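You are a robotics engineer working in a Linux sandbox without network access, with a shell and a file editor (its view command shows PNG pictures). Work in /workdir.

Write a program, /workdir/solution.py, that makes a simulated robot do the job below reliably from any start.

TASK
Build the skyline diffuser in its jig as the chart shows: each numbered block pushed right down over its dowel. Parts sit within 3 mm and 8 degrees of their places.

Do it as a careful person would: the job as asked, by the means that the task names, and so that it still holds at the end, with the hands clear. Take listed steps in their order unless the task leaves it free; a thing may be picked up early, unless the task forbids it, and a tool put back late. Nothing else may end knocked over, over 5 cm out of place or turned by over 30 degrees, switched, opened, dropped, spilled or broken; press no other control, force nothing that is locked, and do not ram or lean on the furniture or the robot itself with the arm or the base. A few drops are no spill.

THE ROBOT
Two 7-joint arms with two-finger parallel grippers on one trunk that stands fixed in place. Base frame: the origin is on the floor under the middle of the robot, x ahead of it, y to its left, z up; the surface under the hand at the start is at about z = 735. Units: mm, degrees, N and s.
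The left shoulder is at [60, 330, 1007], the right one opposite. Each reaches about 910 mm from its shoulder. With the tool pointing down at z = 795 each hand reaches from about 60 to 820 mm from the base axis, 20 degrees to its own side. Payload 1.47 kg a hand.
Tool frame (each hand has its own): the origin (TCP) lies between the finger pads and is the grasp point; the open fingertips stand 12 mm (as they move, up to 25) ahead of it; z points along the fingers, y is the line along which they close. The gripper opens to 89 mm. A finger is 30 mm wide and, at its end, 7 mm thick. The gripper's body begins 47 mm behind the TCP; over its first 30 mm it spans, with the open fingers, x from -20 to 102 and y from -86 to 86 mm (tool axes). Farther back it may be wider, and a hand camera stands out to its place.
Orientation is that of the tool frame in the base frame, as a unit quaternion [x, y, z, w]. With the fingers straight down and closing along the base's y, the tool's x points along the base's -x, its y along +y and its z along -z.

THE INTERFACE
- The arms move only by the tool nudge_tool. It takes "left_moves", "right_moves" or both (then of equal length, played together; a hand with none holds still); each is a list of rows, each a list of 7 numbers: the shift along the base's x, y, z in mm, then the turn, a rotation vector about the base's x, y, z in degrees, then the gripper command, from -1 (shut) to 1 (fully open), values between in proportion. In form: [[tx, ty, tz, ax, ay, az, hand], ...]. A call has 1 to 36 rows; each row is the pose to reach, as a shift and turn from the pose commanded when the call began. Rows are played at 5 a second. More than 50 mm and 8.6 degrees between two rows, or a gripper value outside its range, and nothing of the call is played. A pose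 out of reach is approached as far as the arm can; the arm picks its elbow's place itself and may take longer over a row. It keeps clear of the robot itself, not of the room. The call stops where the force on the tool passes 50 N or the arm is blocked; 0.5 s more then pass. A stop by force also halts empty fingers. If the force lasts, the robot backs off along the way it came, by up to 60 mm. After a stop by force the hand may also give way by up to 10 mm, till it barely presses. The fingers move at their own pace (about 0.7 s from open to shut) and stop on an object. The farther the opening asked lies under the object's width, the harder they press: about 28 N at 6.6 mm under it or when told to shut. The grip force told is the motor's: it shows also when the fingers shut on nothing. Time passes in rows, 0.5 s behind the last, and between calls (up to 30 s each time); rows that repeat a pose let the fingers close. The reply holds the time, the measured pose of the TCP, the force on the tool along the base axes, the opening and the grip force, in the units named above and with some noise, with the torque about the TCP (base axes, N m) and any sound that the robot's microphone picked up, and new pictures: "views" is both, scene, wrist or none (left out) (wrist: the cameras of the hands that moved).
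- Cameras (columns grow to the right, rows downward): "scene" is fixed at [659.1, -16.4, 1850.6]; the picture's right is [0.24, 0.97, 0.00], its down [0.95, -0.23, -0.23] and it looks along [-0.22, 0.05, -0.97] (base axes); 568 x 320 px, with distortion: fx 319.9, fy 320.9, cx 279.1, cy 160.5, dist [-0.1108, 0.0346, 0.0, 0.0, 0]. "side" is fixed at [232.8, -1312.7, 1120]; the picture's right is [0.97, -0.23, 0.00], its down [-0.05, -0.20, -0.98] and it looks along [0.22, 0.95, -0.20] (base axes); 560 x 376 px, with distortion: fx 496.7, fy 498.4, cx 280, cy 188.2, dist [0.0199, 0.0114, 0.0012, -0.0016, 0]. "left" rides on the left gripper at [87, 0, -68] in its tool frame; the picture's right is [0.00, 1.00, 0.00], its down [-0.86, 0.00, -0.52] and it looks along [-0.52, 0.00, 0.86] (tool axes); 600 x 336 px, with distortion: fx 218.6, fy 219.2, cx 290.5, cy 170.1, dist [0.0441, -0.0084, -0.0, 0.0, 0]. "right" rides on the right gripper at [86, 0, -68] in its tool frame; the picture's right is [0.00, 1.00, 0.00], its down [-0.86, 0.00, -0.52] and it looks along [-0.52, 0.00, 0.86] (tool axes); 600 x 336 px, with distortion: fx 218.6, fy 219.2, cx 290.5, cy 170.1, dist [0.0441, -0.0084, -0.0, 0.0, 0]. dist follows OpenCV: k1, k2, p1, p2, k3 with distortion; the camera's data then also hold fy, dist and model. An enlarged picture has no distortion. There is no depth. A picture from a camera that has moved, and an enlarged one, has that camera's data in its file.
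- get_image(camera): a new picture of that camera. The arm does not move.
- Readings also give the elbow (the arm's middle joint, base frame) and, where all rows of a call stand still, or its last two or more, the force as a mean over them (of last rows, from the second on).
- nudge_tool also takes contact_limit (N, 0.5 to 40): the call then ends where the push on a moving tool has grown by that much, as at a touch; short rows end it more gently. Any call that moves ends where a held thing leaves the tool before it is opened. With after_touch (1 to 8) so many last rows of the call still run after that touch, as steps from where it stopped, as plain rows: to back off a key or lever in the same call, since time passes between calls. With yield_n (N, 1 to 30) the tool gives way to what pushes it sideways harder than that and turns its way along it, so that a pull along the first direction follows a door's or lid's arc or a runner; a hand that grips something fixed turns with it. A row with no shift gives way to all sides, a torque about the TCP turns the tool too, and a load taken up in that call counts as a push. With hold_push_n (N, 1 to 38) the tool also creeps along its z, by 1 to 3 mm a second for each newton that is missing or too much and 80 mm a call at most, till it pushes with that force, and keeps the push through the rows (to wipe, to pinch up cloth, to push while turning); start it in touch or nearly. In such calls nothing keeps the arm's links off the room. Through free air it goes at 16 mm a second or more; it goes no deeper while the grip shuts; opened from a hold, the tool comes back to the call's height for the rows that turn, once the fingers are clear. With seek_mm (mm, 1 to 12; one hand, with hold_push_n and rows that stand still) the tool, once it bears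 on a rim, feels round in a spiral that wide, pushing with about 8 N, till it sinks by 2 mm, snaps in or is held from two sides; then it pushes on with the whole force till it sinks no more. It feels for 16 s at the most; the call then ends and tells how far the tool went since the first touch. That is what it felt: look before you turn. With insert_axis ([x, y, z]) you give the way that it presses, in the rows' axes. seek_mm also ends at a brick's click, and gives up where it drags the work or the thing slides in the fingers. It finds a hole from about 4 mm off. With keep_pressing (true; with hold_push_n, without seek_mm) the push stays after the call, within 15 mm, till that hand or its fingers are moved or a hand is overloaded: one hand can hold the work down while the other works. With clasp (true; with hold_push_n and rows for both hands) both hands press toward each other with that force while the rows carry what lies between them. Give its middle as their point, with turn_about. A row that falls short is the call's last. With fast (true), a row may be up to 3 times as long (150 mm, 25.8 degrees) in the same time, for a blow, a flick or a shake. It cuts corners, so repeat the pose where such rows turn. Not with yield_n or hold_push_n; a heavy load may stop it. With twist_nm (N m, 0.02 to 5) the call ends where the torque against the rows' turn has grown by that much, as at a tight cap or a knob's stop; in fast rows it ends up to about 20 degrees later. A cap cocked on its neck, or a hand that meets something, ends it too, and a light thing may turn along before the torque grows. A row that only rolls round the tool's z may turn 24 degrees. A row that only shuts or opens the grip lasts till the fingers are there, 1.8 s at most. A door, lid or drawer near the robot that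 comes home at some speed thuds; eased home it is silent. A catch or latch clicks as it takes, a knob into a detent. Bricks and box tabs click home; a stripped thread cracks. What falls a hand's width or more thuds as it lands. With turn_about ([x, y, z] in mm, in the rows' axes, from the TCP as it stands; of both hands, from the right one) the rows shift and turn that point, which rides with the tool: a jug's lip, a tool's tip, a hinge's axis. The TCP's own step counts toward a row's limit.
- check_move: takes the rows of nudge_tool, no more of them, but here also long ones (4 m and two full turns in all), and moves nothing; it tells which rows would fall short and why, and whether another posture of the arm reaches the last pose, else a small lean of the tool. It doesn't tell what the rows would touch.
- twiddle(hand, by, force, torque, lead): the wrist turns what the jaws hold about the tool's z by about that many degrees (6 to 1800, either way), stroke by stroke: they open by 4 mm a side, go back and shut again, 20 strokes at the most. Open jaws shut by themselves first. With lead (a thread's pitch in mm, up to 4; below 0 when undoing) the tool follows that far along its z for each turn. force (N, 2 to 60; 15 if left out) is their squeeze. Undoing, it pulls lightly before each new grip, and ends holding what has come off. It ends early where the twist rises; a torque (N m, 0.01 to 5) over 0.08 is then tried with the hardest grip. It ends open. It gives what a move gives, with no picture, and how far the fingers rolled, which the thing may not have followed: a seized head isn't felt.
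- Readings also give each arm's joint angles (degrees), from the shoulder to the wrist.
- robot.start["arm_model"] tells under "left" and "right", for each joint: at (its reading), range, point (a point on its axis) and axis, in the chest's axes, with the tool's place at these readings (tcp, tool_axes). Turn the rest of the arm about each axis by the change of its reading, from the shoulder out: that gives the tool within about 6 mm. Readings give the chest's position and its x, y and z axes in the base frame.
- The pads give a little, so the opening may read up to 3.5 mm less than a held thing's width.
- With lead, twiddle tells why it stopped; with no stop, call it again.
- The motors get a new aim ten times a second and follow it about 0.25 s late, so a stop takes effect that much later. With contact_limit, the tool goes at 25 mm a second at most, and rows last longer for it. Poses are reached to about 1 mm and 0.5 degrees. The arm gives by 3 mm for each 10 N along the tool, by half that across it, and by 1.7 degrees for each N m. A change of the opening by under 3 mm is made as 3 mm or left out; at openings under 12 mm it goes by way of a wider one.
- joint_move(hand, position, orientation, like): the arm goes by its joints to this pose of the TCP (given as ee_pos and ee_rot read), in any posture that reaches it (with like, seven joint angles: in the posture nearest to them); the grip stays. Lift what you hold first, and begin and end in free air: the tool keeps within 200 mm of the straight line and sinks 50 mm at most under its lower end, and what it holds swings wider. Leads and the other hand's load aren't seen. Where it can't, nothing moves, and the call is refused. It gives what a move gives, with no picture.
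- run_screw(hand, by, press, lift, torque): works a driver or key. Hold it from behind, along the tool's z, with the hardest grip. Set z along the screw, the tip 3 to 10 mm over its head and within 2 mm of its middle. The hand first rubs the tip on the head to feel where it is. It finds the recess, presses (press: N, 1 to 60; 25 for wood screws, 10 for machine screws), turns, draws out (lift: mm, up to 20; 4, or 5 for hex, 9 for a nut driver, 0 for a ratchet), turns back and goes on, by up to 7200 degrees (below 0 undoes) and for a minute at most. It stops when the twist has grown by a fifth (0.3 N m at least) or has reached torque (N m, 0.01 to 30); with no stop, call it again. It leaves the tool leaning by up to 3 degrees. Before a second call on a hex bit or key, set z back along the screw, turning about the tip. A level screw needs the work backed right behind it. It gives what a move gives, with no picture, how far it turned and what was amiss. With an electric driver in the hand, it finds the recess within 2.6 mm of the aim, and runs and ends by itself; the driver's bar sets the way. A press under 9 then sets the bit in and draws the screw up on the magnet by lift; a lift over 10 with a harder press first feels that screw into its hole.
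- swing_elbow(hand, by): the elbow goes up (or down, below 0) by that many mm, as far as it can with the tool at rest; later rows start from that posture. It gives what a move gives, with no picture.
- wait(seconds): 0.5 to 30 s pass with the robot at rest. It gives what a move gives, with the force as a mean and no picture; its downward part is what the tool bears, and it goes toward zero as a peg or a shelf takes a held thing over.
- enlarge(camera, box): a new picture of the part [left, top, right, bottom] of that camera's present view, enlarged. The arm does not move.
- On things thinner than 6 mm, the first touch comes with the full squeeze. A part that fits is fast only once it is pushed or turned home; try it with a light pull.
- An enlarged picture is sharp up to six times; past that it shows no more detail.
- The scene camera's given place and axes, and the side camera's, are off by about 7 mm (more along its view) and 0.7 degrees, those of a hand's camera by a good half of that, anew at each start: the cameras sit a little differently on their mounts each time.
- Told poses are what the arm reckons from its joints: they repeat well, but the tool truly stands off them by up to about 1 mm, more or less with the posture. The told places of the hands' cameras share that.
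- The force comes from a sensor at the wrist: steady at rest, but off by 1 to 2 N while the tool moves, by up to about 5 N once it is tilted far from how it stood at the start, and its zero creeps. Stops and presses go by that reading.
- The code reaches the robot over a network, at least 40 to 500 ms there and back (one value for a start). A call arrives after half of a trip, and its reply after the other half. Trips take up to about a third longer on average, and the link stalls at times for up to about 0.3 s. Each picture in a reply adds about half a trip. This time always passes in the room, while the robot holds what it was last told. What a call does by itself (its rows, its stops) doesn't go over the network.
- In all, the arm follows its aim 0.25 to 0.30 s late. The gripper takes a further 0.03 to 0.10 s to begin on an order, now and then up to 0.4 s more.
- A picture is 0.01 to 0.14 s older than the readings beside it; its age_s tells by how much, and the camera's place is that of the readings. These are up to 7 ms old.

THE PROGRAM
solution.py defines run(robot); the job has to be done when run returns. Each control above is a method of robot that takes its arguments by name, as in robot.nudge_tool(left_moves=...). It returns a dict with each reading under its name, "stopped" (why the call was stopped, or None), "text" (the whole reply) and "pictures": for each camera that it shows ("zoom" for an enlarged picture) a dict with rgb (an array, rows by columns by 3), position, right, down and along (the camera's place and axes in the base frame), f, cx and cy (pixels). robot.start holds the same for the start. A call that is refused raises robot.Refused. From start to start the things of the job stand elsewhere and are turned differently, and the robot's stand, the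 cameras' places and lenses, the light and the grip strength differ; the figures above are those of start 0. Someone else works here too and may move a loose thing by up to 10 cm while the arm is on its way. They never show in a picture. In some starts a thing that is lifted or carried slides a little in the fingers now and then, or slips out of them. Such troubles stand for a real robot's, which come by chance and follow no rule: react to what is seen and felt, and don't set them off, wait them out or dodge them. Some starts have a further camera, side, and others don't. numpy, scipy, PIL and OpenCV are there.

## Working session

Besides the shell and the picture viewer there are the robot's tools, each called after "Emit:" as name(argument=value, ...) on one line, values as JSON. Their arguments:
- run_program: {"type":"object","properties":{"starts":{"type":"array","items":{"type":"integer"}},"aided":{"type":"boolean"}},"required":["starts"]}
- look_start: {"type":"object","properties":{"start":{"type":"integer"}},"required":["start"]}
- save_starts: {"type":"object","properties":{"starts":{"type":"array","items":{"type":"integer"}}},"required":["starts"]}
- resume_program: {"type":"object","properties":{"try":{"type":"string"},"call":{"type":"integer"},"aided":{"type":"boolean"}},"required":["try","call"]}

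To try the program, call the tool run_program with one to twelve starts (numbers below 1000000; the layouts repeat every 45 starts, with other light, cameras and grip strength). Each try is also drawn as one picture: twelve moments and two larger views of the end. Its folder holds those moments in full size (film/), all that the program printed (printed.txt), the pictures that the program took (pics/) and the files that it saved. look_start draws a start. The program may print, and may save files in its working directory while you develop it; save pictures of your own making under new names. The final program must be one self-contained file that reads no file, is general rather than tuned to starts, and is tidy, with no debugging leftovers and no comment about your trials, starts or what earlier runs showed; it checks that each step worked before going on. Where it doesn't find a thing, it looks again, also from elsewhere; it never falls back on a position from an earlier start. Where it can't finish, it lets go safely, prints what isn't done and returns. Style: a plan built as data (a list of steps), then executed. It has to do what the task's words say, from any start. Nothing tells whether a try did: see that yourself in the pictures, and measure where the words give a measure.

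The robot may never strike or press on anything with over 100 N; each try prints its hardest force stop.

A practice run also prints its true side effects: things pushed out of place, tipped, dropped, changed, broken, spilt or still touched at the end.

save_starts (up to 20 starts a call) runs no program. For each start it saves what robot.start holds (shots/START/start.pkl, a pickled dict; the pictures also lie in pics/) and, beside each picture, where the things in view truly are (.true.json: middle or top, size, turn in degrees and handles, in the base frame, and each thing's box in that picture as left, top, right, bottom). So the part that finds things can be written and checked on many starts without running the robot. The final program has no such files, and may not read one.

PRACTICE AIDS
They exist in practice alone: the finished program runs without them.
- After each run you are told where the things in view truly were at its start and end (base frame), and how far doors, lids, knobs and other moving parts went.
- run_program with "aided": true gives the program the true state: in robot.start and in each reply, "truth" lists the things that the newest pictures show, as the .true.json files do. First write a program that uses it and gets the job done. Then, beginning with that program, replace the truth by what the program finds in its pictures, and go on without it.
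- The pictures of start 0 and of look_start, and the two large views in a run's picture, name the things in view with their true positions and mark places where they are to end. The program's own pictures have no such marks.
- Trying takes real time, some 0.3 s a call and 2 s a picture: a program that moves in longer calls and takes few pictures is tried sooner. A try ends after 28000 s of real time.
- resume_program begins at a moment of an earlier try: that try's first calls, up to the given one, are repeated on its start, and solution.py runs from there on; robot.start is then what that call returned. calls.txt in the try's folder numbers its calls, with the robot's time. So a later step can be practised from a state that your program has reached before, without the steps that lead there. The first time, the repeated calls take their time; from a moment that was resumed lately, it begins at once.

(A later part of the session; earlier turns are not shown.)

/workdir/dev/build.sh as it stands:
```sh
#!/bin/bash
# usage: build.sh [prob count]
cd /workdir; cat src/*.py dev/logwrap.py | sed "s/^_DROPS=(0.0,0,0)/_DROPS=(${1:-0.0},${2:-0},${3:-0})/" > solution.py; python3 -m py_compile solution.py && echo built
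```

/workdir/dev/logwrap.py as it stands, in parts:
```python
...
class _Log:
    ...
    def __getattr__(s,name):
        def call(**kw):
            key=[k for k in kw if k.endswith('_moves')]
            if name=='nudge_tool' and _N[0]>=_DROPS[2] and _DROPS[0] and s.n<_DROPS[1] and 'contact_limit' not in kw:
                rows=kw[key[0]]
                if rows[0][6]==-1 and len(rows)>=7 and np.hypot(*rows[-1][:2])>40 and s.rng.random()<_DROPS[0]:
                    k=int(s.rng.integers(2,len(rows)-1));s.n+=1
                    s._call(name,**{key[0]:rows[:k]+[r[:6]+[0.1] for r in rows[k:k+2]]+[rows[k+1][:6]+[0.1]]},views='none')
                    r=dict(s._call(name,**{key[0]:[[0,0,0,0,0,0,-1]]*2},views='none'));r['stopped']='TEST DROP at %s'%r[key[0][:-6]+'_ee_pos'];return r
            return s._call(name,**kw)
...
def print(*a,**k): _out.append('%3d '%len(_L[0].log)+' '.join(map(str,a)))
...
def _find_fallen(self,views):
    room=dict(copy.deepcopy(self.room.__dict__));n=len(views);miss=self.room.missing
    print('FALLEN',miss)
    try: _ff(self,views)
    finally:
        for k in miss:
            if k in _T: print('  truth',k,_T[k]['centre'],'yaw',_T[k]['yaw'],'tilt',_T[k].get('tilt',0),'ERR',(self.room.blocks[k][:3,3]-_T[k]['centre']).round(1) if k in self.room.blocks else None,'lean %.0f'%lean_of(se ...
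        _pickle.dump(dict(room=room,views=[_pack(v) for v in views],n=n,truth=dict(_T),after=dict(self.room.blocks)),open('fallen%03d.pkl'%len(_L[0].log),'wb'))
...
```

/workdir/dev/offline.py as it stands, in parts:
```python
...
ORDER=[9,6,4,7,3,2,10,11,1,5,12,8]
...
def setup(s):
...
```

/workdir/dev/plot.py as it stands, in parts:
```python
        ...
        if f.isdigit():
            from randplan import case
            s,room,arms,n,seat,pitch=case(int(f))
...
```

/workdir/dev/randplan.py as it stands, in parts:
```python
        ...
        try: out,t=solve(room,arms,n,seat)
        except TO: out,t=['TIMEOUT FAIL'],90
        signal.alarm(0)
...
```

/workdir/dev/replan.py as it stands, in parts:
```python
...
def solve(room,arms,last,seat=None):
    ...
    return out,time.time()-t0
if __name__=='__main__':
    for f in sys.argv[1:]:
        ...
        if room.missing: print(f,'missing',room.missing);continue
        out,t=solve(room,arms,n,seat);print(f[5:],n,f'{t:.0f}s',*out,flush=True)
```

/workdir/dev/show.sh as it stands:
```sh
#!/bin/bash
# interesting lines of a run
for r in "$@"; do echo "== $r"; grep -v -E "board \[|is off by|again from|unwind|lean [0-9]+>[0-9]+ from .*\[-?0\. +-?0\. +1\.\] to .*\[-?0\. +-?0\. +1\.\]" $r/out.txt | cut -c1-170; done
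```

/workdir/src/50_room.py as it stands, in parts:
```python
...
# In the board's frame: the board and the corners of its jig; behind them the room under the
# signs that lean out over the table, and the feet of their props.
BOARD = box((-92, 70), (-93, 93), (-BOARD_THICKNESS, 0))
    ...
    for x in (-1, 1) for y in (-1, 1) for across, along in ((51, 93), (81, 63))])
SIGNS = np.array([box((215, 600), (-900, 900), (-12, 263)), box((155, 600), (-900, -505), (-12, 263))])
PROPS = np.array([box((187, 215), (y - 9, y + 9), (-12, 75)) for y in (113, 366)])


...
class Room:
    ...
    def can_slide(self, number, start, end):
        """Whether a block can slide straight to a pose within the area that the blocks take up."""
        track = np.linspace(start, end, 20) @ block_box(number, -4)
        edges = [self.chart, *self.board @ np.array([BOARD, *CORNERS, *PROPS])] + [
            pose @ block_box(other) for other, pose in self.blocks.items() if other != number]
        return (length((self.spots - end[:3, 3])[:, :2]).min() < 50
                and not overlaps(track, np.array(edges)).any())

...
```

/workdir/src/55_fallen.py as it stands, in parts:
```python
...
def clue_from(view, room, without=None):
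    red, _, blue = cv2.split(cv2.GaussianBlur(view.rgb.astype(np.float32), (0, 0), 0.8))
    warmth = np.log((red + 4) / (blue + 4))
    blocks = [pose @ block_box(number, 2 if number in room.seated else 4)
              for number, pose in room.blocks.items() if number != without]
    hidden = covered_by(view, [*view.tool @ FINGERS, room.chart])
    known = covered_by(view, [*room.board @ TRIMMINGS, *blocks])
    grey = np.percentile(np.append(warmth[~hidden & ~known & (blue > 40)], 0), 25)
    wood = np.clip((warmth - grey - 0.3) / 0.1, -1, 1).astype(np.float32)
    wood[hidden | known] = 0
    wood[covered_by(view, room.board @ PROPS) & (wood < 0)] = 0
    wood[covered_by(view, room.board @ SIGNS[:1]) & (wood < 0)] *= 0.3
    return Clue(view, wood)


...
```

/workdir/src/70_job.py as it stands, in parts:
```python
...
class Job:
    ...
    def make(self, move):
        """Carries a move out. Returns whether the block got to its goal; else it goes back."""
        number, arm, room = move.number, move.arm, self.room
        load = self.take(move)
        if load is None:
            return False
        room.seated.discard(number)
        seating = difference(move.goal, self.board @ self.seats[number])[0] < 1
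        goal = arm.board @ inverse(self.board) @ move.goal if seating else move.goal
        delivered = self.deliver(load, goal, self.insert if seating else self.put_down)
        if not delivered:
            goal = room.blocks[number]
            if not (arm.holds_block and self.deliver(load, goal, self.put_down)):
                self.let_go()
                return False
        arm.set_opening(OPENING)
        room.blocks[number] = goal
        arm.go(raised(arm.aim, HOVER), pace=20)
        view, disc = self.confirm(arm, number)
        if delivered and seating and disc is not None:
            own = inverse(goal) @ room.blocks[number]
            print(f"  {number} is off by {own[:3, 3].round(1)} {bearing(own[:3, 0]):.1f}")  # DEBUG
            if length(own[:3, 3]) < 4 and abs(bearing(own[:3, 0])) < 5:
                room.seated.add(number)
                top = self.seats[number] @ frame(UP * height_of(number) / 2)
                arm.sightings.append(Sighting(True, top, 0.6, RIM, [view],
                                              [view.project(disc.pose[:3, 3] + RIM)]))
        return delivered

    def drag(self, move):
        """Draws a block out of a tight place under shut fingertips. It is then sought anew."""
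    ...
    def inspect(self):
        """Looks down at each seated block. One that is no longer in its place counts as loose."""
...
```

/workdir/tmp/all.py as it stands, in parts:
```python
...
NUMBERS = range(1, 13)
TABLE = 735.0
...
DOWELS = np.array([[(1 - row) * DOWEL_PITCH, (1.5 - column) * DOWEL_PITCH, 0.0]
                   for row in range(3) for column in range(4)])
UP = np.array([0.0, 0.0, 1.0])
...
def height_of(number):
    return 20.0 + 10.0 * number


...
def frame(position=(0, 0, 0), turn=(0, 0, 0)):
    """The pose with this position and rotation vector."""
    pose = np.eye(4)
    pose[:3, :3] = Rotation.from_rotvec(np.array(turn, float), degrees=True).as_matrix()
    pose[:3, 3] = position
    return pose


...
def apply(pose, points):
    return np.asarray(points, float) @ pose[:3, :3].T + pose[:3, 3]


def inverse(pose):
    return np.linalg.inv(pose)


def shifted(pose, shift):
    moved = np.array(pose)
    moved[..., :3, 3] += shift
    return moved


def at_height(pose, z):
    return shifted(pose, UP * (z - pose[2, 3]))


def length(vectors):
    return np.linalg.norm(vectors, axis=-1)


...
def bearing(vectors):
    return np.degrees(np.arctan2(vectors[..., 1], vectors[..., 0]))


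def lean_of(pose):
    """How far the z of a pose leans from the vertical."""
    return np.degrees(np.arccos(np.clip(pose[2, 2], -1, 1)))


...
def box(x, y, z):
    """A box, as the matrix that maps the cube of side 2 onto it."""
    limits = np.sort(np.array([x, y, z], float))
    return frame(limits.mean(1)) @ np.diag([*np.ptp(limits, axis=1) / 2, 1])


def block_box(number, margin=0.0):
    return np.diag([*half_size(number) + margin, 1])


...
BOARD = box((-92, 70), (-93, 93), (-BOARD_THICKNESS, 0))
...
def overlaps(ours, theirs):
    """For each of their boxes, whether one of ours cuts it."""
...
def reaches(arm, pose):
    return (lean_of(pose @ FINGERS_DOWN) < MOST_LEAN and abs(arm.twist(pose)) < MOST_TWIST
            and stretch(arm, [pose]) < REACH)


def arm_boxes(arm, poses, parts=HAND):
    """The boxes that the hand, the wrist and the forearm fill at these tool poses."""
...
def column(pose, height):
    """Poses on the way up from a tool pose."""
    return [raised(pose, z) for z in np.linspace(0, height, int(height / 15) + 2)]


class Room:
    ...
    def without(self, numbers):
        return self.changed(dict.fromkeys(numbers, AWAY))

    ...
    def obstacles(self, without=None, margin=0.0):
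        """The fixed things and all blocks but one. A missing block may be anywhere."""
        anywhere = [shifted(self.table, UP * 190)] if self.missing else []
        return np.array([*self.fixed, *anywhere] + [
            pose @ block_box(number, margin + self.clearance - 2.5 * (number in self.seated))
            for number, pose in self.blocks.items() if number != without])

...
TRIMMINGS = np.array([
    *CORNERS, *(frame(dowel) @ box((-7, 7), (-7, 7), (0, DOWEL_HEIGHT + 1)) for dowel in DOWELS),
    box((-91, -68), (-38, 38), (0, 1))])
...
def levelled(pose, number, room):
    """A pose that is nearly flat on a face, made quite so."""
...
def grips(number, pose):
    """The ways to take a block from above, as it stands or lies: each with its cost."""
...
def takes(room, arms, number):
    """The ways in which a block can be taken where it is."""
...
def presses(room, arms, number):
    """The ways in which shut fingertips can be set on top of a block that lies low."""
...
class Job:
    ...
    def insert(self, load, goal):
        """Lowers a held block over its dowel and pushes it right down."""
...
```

```bash
cd /workdir && export OMP_NUM_THREADS=1; cat tmp/rooms.out | grep -E "\[[0-9]d?u?\] |FAIL|missing| [1-9][0-9]+s " | cut -c1-250 | tail -n +7; wc -l tmp/rooms.out; dev/show.sh runs/019_start30 | grep -A6 "^4[6-9][0-9] FALLEN" | head -20; python3 dev/plot.py runs/019_start30/fallen500.pkl
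cat > dev/randboard.py <<'E'
"""random fallen poses on or behind the board"""
import sys;sys.path.insert(0,'dev')
from replan import *
import signal
def case(seed):
    rng=np.random.default_rng(seed)
    while True:
        s=int(rng.choice(sorted(map(int,os.listdir('shots')))));x=setup(s)
        if x and all(p[2,3]>0 for p in x[0].blocks.values()): break
    room,arms,board=x;n=int(rng.integers(2,13))
    seats={k:board@frame(DOWELS[ORDER.index(k)]+UP*height_of(k)/2) for k in NUMBERS}
    for k in range(1,n): room.blocks[k]=seats[k];room.seated.add(k)
    sol=np.array([room.table,board@BOARD,*board@TRIMMINGS,room.chart,board@box((195,600),(-900,900),(-12,263))]+[q@block_box(k) for k,q in room.blocks.items() if k!=n])
    def settle(pose):
        p=at_height(pose,TABLE+260)
        for step in (8,2,.5):
            while not overlaps((shifted(p,-UP*step)@block_box(n))[None],sol).any(): p=shifted(p,-UP*step)
        return p
    while True:
        p=seats[n][:3,3]+rng.normal(0,45,3)
        pose=settle(frame(p,UP*rng.uniform(0,360))@frame(turn=(0,rng.choice([90,90,60,120,30,180]),0)))
        if pose[2,3]>TABLE+200: continue
        for it in range(500):   # descend in energy
            q=frame(pose[:3,3]+rng.normal(0,1.5,3)-UP*.7,rng.normal(0,2.5,3))@shifted(pose,-pose[:3,3])
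            if q[2,3]<pose[2,3]+.05 and not overlaps((q@block_box(n))[None],sol).any(): pose=q
        pose=levelled(pose,n,room)
        break
    room.blocks[n]=pose
    return s,room,arms,n,seats[n],lean_of(pose)
class TO(Exception): pass
def h(*a): raise TO
if __name__=='__main__':
    signal.signal(signal.SIGALRM,h)
    for seed in (range(int(sys.argv[1]),int(sys.argv[2])) if len(sys.argv)==3 else map(int,sys.argv[1].split(','))):
        s,room,arms,n,seat,pitch=case(seed);signal.alarm(400)
        try: out,t=solve(room,arms,n,seat)
        except TO: out,t=['TIMEOUT FAIL'],400
        signal.alarm(0)
        print(seed,'s',s,'bx',room.board[0,3],'n',n,'lean %.0f'%pitch,'own',apply(inverse(room.board),room.blocks[n][:3,3]).round(),'dir',bearing(room.blocks[n][:3,2]).round(),f'{t:.0f}s',*[o.split('>')[0] for o in out],flush=True)
E
sed -i 's/from randplan import case/from randboard import case/' dev/plot.py
(python3 dev/randboard.py 0 60 > tmp/rb1.out 2>&1 &); (python3 dev/randboard.py 60 120 > tmp/rb2.out 2>&1 &)
```

```text
022_start110/fallen430.pkl 10 22s 11l/1>[496. 247.][0. 0. 1.] 12l/2>[499. 107.][0. 0. 1.] 10l/27>[ 466. -244.][ 0. -1.  0.] 10r/12>[ 466. -244.][0. 0. 1.] 10r/1>[617. -89.][0. 0. 1.]
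99 tmp/rooms.out
485 FALLEN [10]
500   fit 10 [675.3  59.4 755.3] [0.99 0.11 0.02] up [-0.12  0.99  0.02] shares 0.89 0.05 0.04
500   truth 10 [673.0, 62.0, 757.0] yaw 98.0 tilt 88 ERR [ 2.3 -2.6 -1.7] lean 89
500 Stopped: no way was found to bring block 10 to its dowel. Not done: seat block 10, seat block 11, seat block 12, take the hands away
500 cpu 39 s, calls 500, test drops 3
```

View /workdir/tmp/a.png

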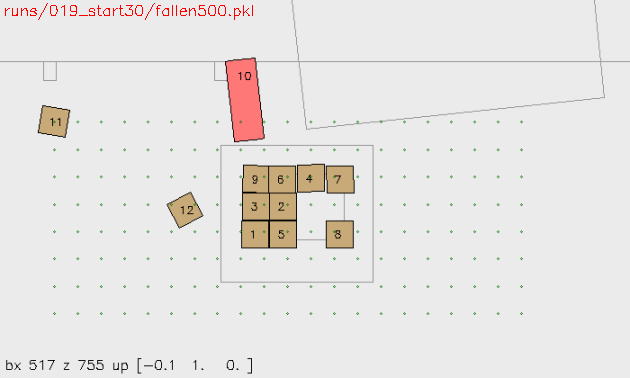

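```bash
cd /workdir && python3 - <<'E'
def sub(f,a,b,n=1):
    s=open(f).read();assert s.count(a)==n,(f,a,s.count(a));open(f,'w').write(s.replace(a,b))
R='src/50_room.py';F='src/55_fallen.py'
sub(R,'''SIGNS = np.array([box((215, 600), (-900, 900), (-12, 263)), box((155, 600), (-900, -505), (-12, 263))])
PROPS = np.array([box((187, 215), (y - 9, y + 9), (-12, 75)) for y in (113, 366)])
''','''SIGNS = np.array([box((215, 600), (-900, 900), (165, 263)), box((250, 600), (-900, 900), (-12, 165)),
                  box((155, 600), (-900, -505), (-12, 263))])
PROPS = np.array([box(x, (y - 9, y + 9), (-12, z))
                  for y in (113, 366) for x, z in (((187, 215), 75), ((215, 250), 165))])
''')
sub(R,'# signs that lean out over the table, and the feet of their props.','# signs that lean out over the table, and their props.')
sub(F,'SIGNS[:1]','SIGNS[:2]')
E
export OMP_NUM_THREADS=1; python3 dev/replan.py runs/019_start30/fallen500.pkl runs/020_start24/fallen*.pkl 2>&1 | cut -c1-250; cat tmp/rb1.out tmp/rb2.out | cut -c1-200
```

```text
019_start30/fallen500.pkl 10 25s [2u] 9l/1>[479. 306.][0. 0. 1.] 10r/22>[ 481. -247.][-0.7  0.7  0. ] 9l/1>[559.  45.][0. 0. 1.] 10r/14>[ 481. -247.][0. 0. 1.] 10r/1>[517. -39.][0. 0. 1.]
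020_start24/fallen190.pkl 3 5s 3l/44>[448. 173.][-1.  0.  0.] 3r/18>[448. 173.][0. 0. 1.] 3r/26>[565.  45.][0. 0. 1.]
020_start24/fallen358.pkl 7 3s 7r/14>[ 497. -247.][0. 0. 1.] 7r/1>[610. -80.][0. 0. 1.]
020_start24/fallen457.pkl 7 3s 7l/32>[ 458. -286.][0. 0. 1.] 7r/1>[610. -80.][0. 0. 1.]
runs/020_start24/fallen668.pkl missing [10]
runs/020_start24/fallen776.pkl missing [10]
runs/020_start24/fallen886.pkl missing [10]
0 s 38 bx 615.0 n 9 lean 78 own [ 41. 132.  18.] dir -62.0 3s 9l/21 9l/2
1 s 21 bx 615.0 n 7 lean 146 own [116. -49.  36.] dir -153.0 5s FAIL
2 s 37 bx 665.0 n 4 lean 25 own [ 15. -43.  40.] dir -90.0 1s 4r/3 4r/5
3 s 36 bx 565.0 n 2 lean 90 own [-121.   38.    8.] dir 40.0 3s 2l/13 2l/21 2l/8
4 s 32 bx 565.0 n 12 lean 67 own [-53. 109.  39.] dir -144.0 2s 12l/11 12l/1
5 s 30 bx 515.0 n 10 lean 45 own [-103.  -14.   49.] dir -1.0 18s [2u] 8r/1 10l/14 8r/1 10r/1
6 s 20 bx 615.0 n 7 lean 25 own [  92. -178.   36.] dir -104.0 3s 7r/2 7r/1
7 s 28 bx 565.0 n 9 lean 180 own [ 30.  23. 135.] dir -136.0 6s 9r/77 9l/20 9l/2
8 s 32 bx 565.0 n 5 lean 90 own [-100.  -37.   20.] dir -40.0 4s 5r/17 5l/1
9 s 18 bx 615.0 n 11 lean 180 own [  11. -138.   53.] dir 168.0 5s 11r/37 11r/23 11r/8
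10 s 34 bx 565.0 n 12 lean 180 own [-93. -62.  70.] dir 45.0 5s 12r/38 12r/24 12r/1
60 s 14 bx 665.0 n 6 lean 68 own [ 86. -64.  25.] dir -177.0 3s 6r/38 6r/20
61 s 19 bx 665.0 n 6 lean 78 own [98. 24. 15.] dir 170.0 4s 6r/18 6l/18 6r/7
62 s 20 bx 615.0 n 8 lean 90 own [-100.  -88.   20.] dir -96.0 2s 8r/12 8r/1
63 s 20 bx 615.0 n 8 lean 90 own [  63. -181.    8.] dir 90.0 4s 8r/12 8r/24 8r/1
64 s 22 bx 665.0 n 12 lean 180 own [-50. -87. 170.] dir 176.0 3s 12r/78 12r/16 12r/2
65 s 2 bx 715.0 n 8 lean 81 own [  10. -125.   16.] dir 15.0 3s 8r/9 8r/15 8r/2
66 s 41 bx 615.0 n 4 lean 30 own [ 18. -51.  41.] dir 23.0 2s 4r/9 4r/2
67 s 35 bx 665.0 n 6 lean 68 own [87. 37. 20.] dir 177.0 1s 6r/45 6r/13
68 s 21 bx 615.0 n 7 lean 39 own [109. -33.  34.] dir -2.0 3s 7l/15 7r/4
69 s 2 bx 715.0 n 8 lean 94 own [-29.  66.  78.] dir 171.0 2s 8l/18 8l/6
70 s 29 bx 565.0 n 6 lean 50 own [  0. 113.  56.] dir -115.0 3s 6l/5 6l/2
71 s 11 bx 665.0 n 7 lean 87 own [ 40. -88.  27.] dir 7.0 5s 7r/16 7r/14 7r/10
72 s 37 bx 665.0 n 8 lean 82 own [ -15. -143.   13.] dir 105.0 8s 8r/3 8l/19 8r/1
73 s 36 bx 565.0 n 7 lean 107 own [102. -67.  19.] dir 8.0 6s 7r/16 7r/16 7r/1
74 s 8 bx 615.0 n 11 lean 104 own [ 23. -69. 127.] dir -138.0 2s 11r/10 11r/9
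75 s 29 bx 565.0 n 4 lean 104 own [89. -5. 16.] dir -38.0 5s 4r/23 4r/20 4r/1
```

```bash
cd /workdir && sleep 500; cat tmp/rb1.out tmp/rb2.out | grep -E "\[[0-9]d?u?\] |FAIL" | cut -c1-200; cat tmp/rb1.out tmp/rb2.out | wc -l
```

```text
1 s 21 bx 615.0 n 7 lean 146 own [116. -49.  36.] dir -153.0 5s FAIL
5 s 30 bx 515.0 n 10 lean 45 own [-103.  -14.   49.] dir -1.0 18s [2u] 8r/1 10l/14 8r/1 10r/1
15 s 41 bx 615.0 n 9 lean 141 own [97.  1. 42.] dir 83.0 20s [0] 9r/68 9r/13 9r/10
20 s 40 bx 515.0 n 5 lean 83 own [68. 59. 30.] dir 115.0 46s [2u] 2r/14 [2u] 3l/2 5r/35 2r/8 3l/26 5r/19 5r/1
47 s 4 bx 565.0 n 10 lean 82 own [  17. -122.   17.] dir 7.0 3s [2] 10r/35 10r/19 10r/1
57 s 2 bx 715.0 n 9 lean 90 own [106. 141.  14.] dir 105.0 4s FAIL
76 s 25 bx 565.0 n 10 lean 89 own [114.  16.  15.] dir 77.0 6s FAIL
78 s 32 bx 565.0 n 6 lean 65 own [82. 19. 21.] dir 159.0 3s [2] 6r/51 6l/2
81 s 2 bx 715.0 n 6 lean 90 own [103.  24.   8.] dir 98.0 3s FAIL
90 s 29 bx 565.0 n 6 lean 99 own [ 6.  7. 73.] dir -113.0 5s [0] 6r/43 6r/25 6r/2
120
```

```bash
cd /workdir && export OMP_NUM_THREADS=1; python3 dev/plot.py 1 57 76 81; python3 - <<'E'
import sys;sys.path.insert(0,'dev')
from randboard import *
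for seed in (1,57,76,81):
  s,room,arms,n,seat,_=case(seed)
  room.clearance=0
  r=room.without(room.seated)
  C=Counter()
  for (c,g),arm in itertools.product(grips(n,r.blocks[n]),arms):
    tool=r.blocks[n]@g
    if not reaches(arm,tool): C['reach']+=1;continue
    names=['table','board','dowels','chart','s1','s2','s3','p1','p2','p3','p4']+[k for k in r.blocks if k!=n]
    o=overlaps(arm_boxes(arm,column(tool,150)),r.obstacles(n))
    C[tuple(names[i] for i in np.nonzero(o)[0])]+=1
  print(seed,C.most_common(30),'presses',len(presses(r,arms,n)),len(presses(room,arms,n)),'takes',len(takes(r,arms,n)))
E
```

```text
1 [('reach', 299), (('chart',), 12), (('chart', 's1'), 1)] presses 0 0 takes 0
57 [('reach', 472), (('table', 'board', 10), 30), (('table', 10), 27), (('table', 10, 12), 15), (('table', 'board', 10, 12), 9), (('table', 'board', 'dowels'), 6), (('table', 'board', 'dowels', 10), 6), (('table', 'board'), 3)] presses 0 0 takes 0
76 [('reach', 255), (('chart', 's1', 's2'), 13), (('table', 'chart', 's1', 's2'), 6), (('table', 'board', 'chart', 's1', 's2'), 1), (('board', 'chart', 's1', 's2'), 1)] presses 0 0 takes 0
81 [('reach', 284)] presses 16 9 takes 0
```

View /workdir/tmp/a.png

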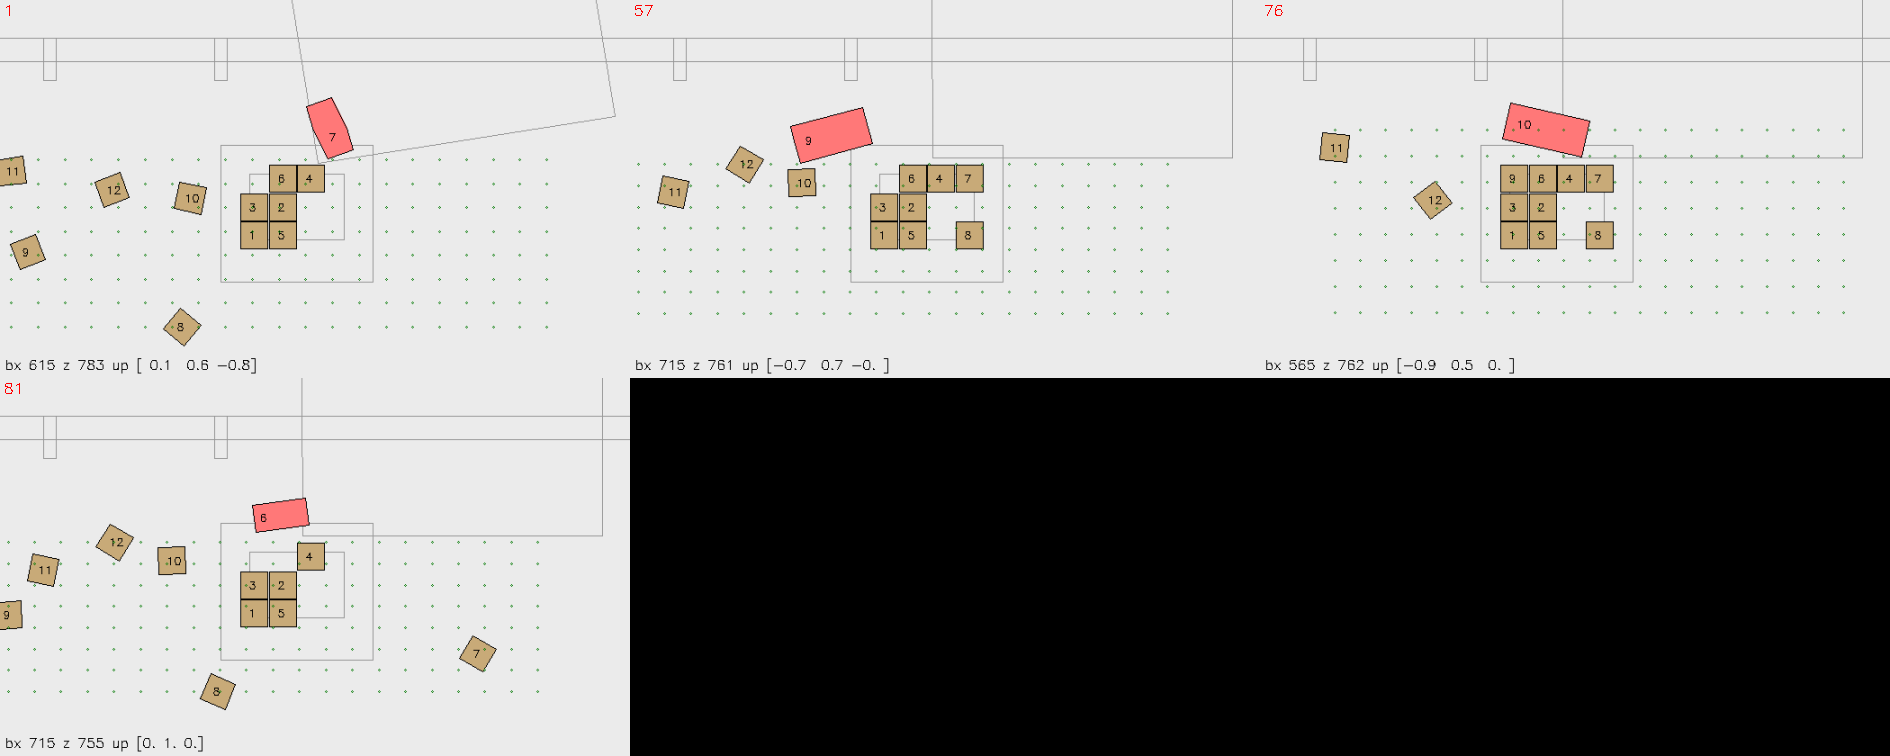

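```bash
cd /workdir && python3 - <<'E'
def sub(f,a,b,n=1):
    s=open(f).read();assert s.count(a)==n,(f,a,s.count(a));open(f,'w').write(s.replace(a,b))
R='src/50_room.py';J='src/70_job.py'
sub(R,'"""Whether a block can slide straight to a pose within the area that the blocks take up."""','"""Whether a block can slide straight to a pose that is well back from the table\'s edge."""')
sub(R,'''        return (length((self.spots - end[:3, 3])[:, :2]).min() < 50
                and not overlaps(track, np.array(edges)).any())''','''        return (end[0, 3] > np.array(self.spots)[:, 0].min() - 10
                and not overlaps(track, np.array(edges)).any())''')
sub(J,'''        return delivered

    def drag''','''        elif seating:
            self.inspect()
        return delivered

    def drag''')
sub('dev/logwrap.py','k=int(s.rng.integers(2,len(rows)-1));s.n+=1','k=int(s.rng.integers(max(2,len(rows)-_LATE),len(rows)-1));s.n+=1')
sub('dev/logwrap.py','_N=[0];','_LATE=99\n_N=[0];')
sub('dev/build.sh','${3:-0})/"','${3:-0})/;s/^_LATE=99/_LATE=${4:-99}/"')
E
grep -n "def make" -A36 src/70_job.py; export OMP_NUM_THREADS=1; python3 dev/randboard.py 81,20
```

```text
364:    def make(self, move):
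365-        """Carries a move out. Returns whether the block got to its goal; else it goes back."""
366-        number, arm, room = move.number, move.arm, self.room
367-        load = self.take(move)
368-        if load is None:
369-            return False
370-        room.seated.discard(number)
371-        seating = difference(move.goal, self.board @ self.seats[number])[0] < 1
372-        goal = arm.board @ inverse(self.board) @ move.goal if seating else move.goal
373-        delivered = self.deliver(load, goal, self.insert if seating else self.put_down)
374-        if not delivered:
375-            goal = room.blocks[number]
376-            if not (arm.holds_block and self.deliver(load, goal, self.put_down)):
377-                self.let_go()
378-                return False
379-        arm.set_opening(OPENING)
380-        room.blocks[number] = goal
381-        arm.go(raised(arm.aim, HOVER), pace=20)
382-        view, disc = self.confirm(arm, number)
383-        if delivered and seating and disc is not None:
384-            own = inverse(goal) @ room.blocks[number]
385-            print(f"  {number} is off by {own[:3, 3].round(1)} {bearing(own[:3, 0]):.1f}")  # DEBUG
386-            if length(own[:3, 3]) < 4 and abs(bearing(own[:3, 0])) < 5:
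387-                room.seated.add(number)
388-                top = self.seats[number] @ frame(UP * height_of(number) / 2)
389-                arm.sightings.append(Sighting(True, top, 0.6, RIM, [view],
390-                                              [view.project(disc.pose[:3, 3] + RIM)]))
391-        elif seating:
392-            self.inspect()
393-        return delivered
394-
395-    def drag(self, move):
396-        """Draws a block out of a tight place under shut fingertips. It is then sought anew."""
397-        arm = move.arm
398-        start, end = self.room.blocks[move.number] @ move.grip, move.goal @ move.grip
399-        arm.failures.append(start)
400-        arm.opening = 0
81 s 2 bx 715.0 n 6 lean 90 own [103.  24.   8.] dir 98.0 3s FAIL
20 s 40 bx 515.0 n 5 lean 83 own [68. 59. 30.] dir 115.0 38s [2u] 2r/14 [2u] 3l/2 5r/35 2r/8 3l/26 5r/19 5r/1
```

```bash
cd /workdir && python3 - <<'E'
def sub(f,a,b,n=1):
    s=open(f).read();assert s.count(a)==n,(f,a,s.count(a));open(f,'w').write(s.replace(a,b))
J='src/70_job.py'
sub(J,'''        elif seating:
            self.inspect()
''','')
sub(J,'''        if delivered and seating and disc is not None:''','''        if seating and not delivered:
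            self.inspect()
        elif seating and disc is not None:''')
E
dev/build.sh 0.33 5 2 5
```

```text
built
```

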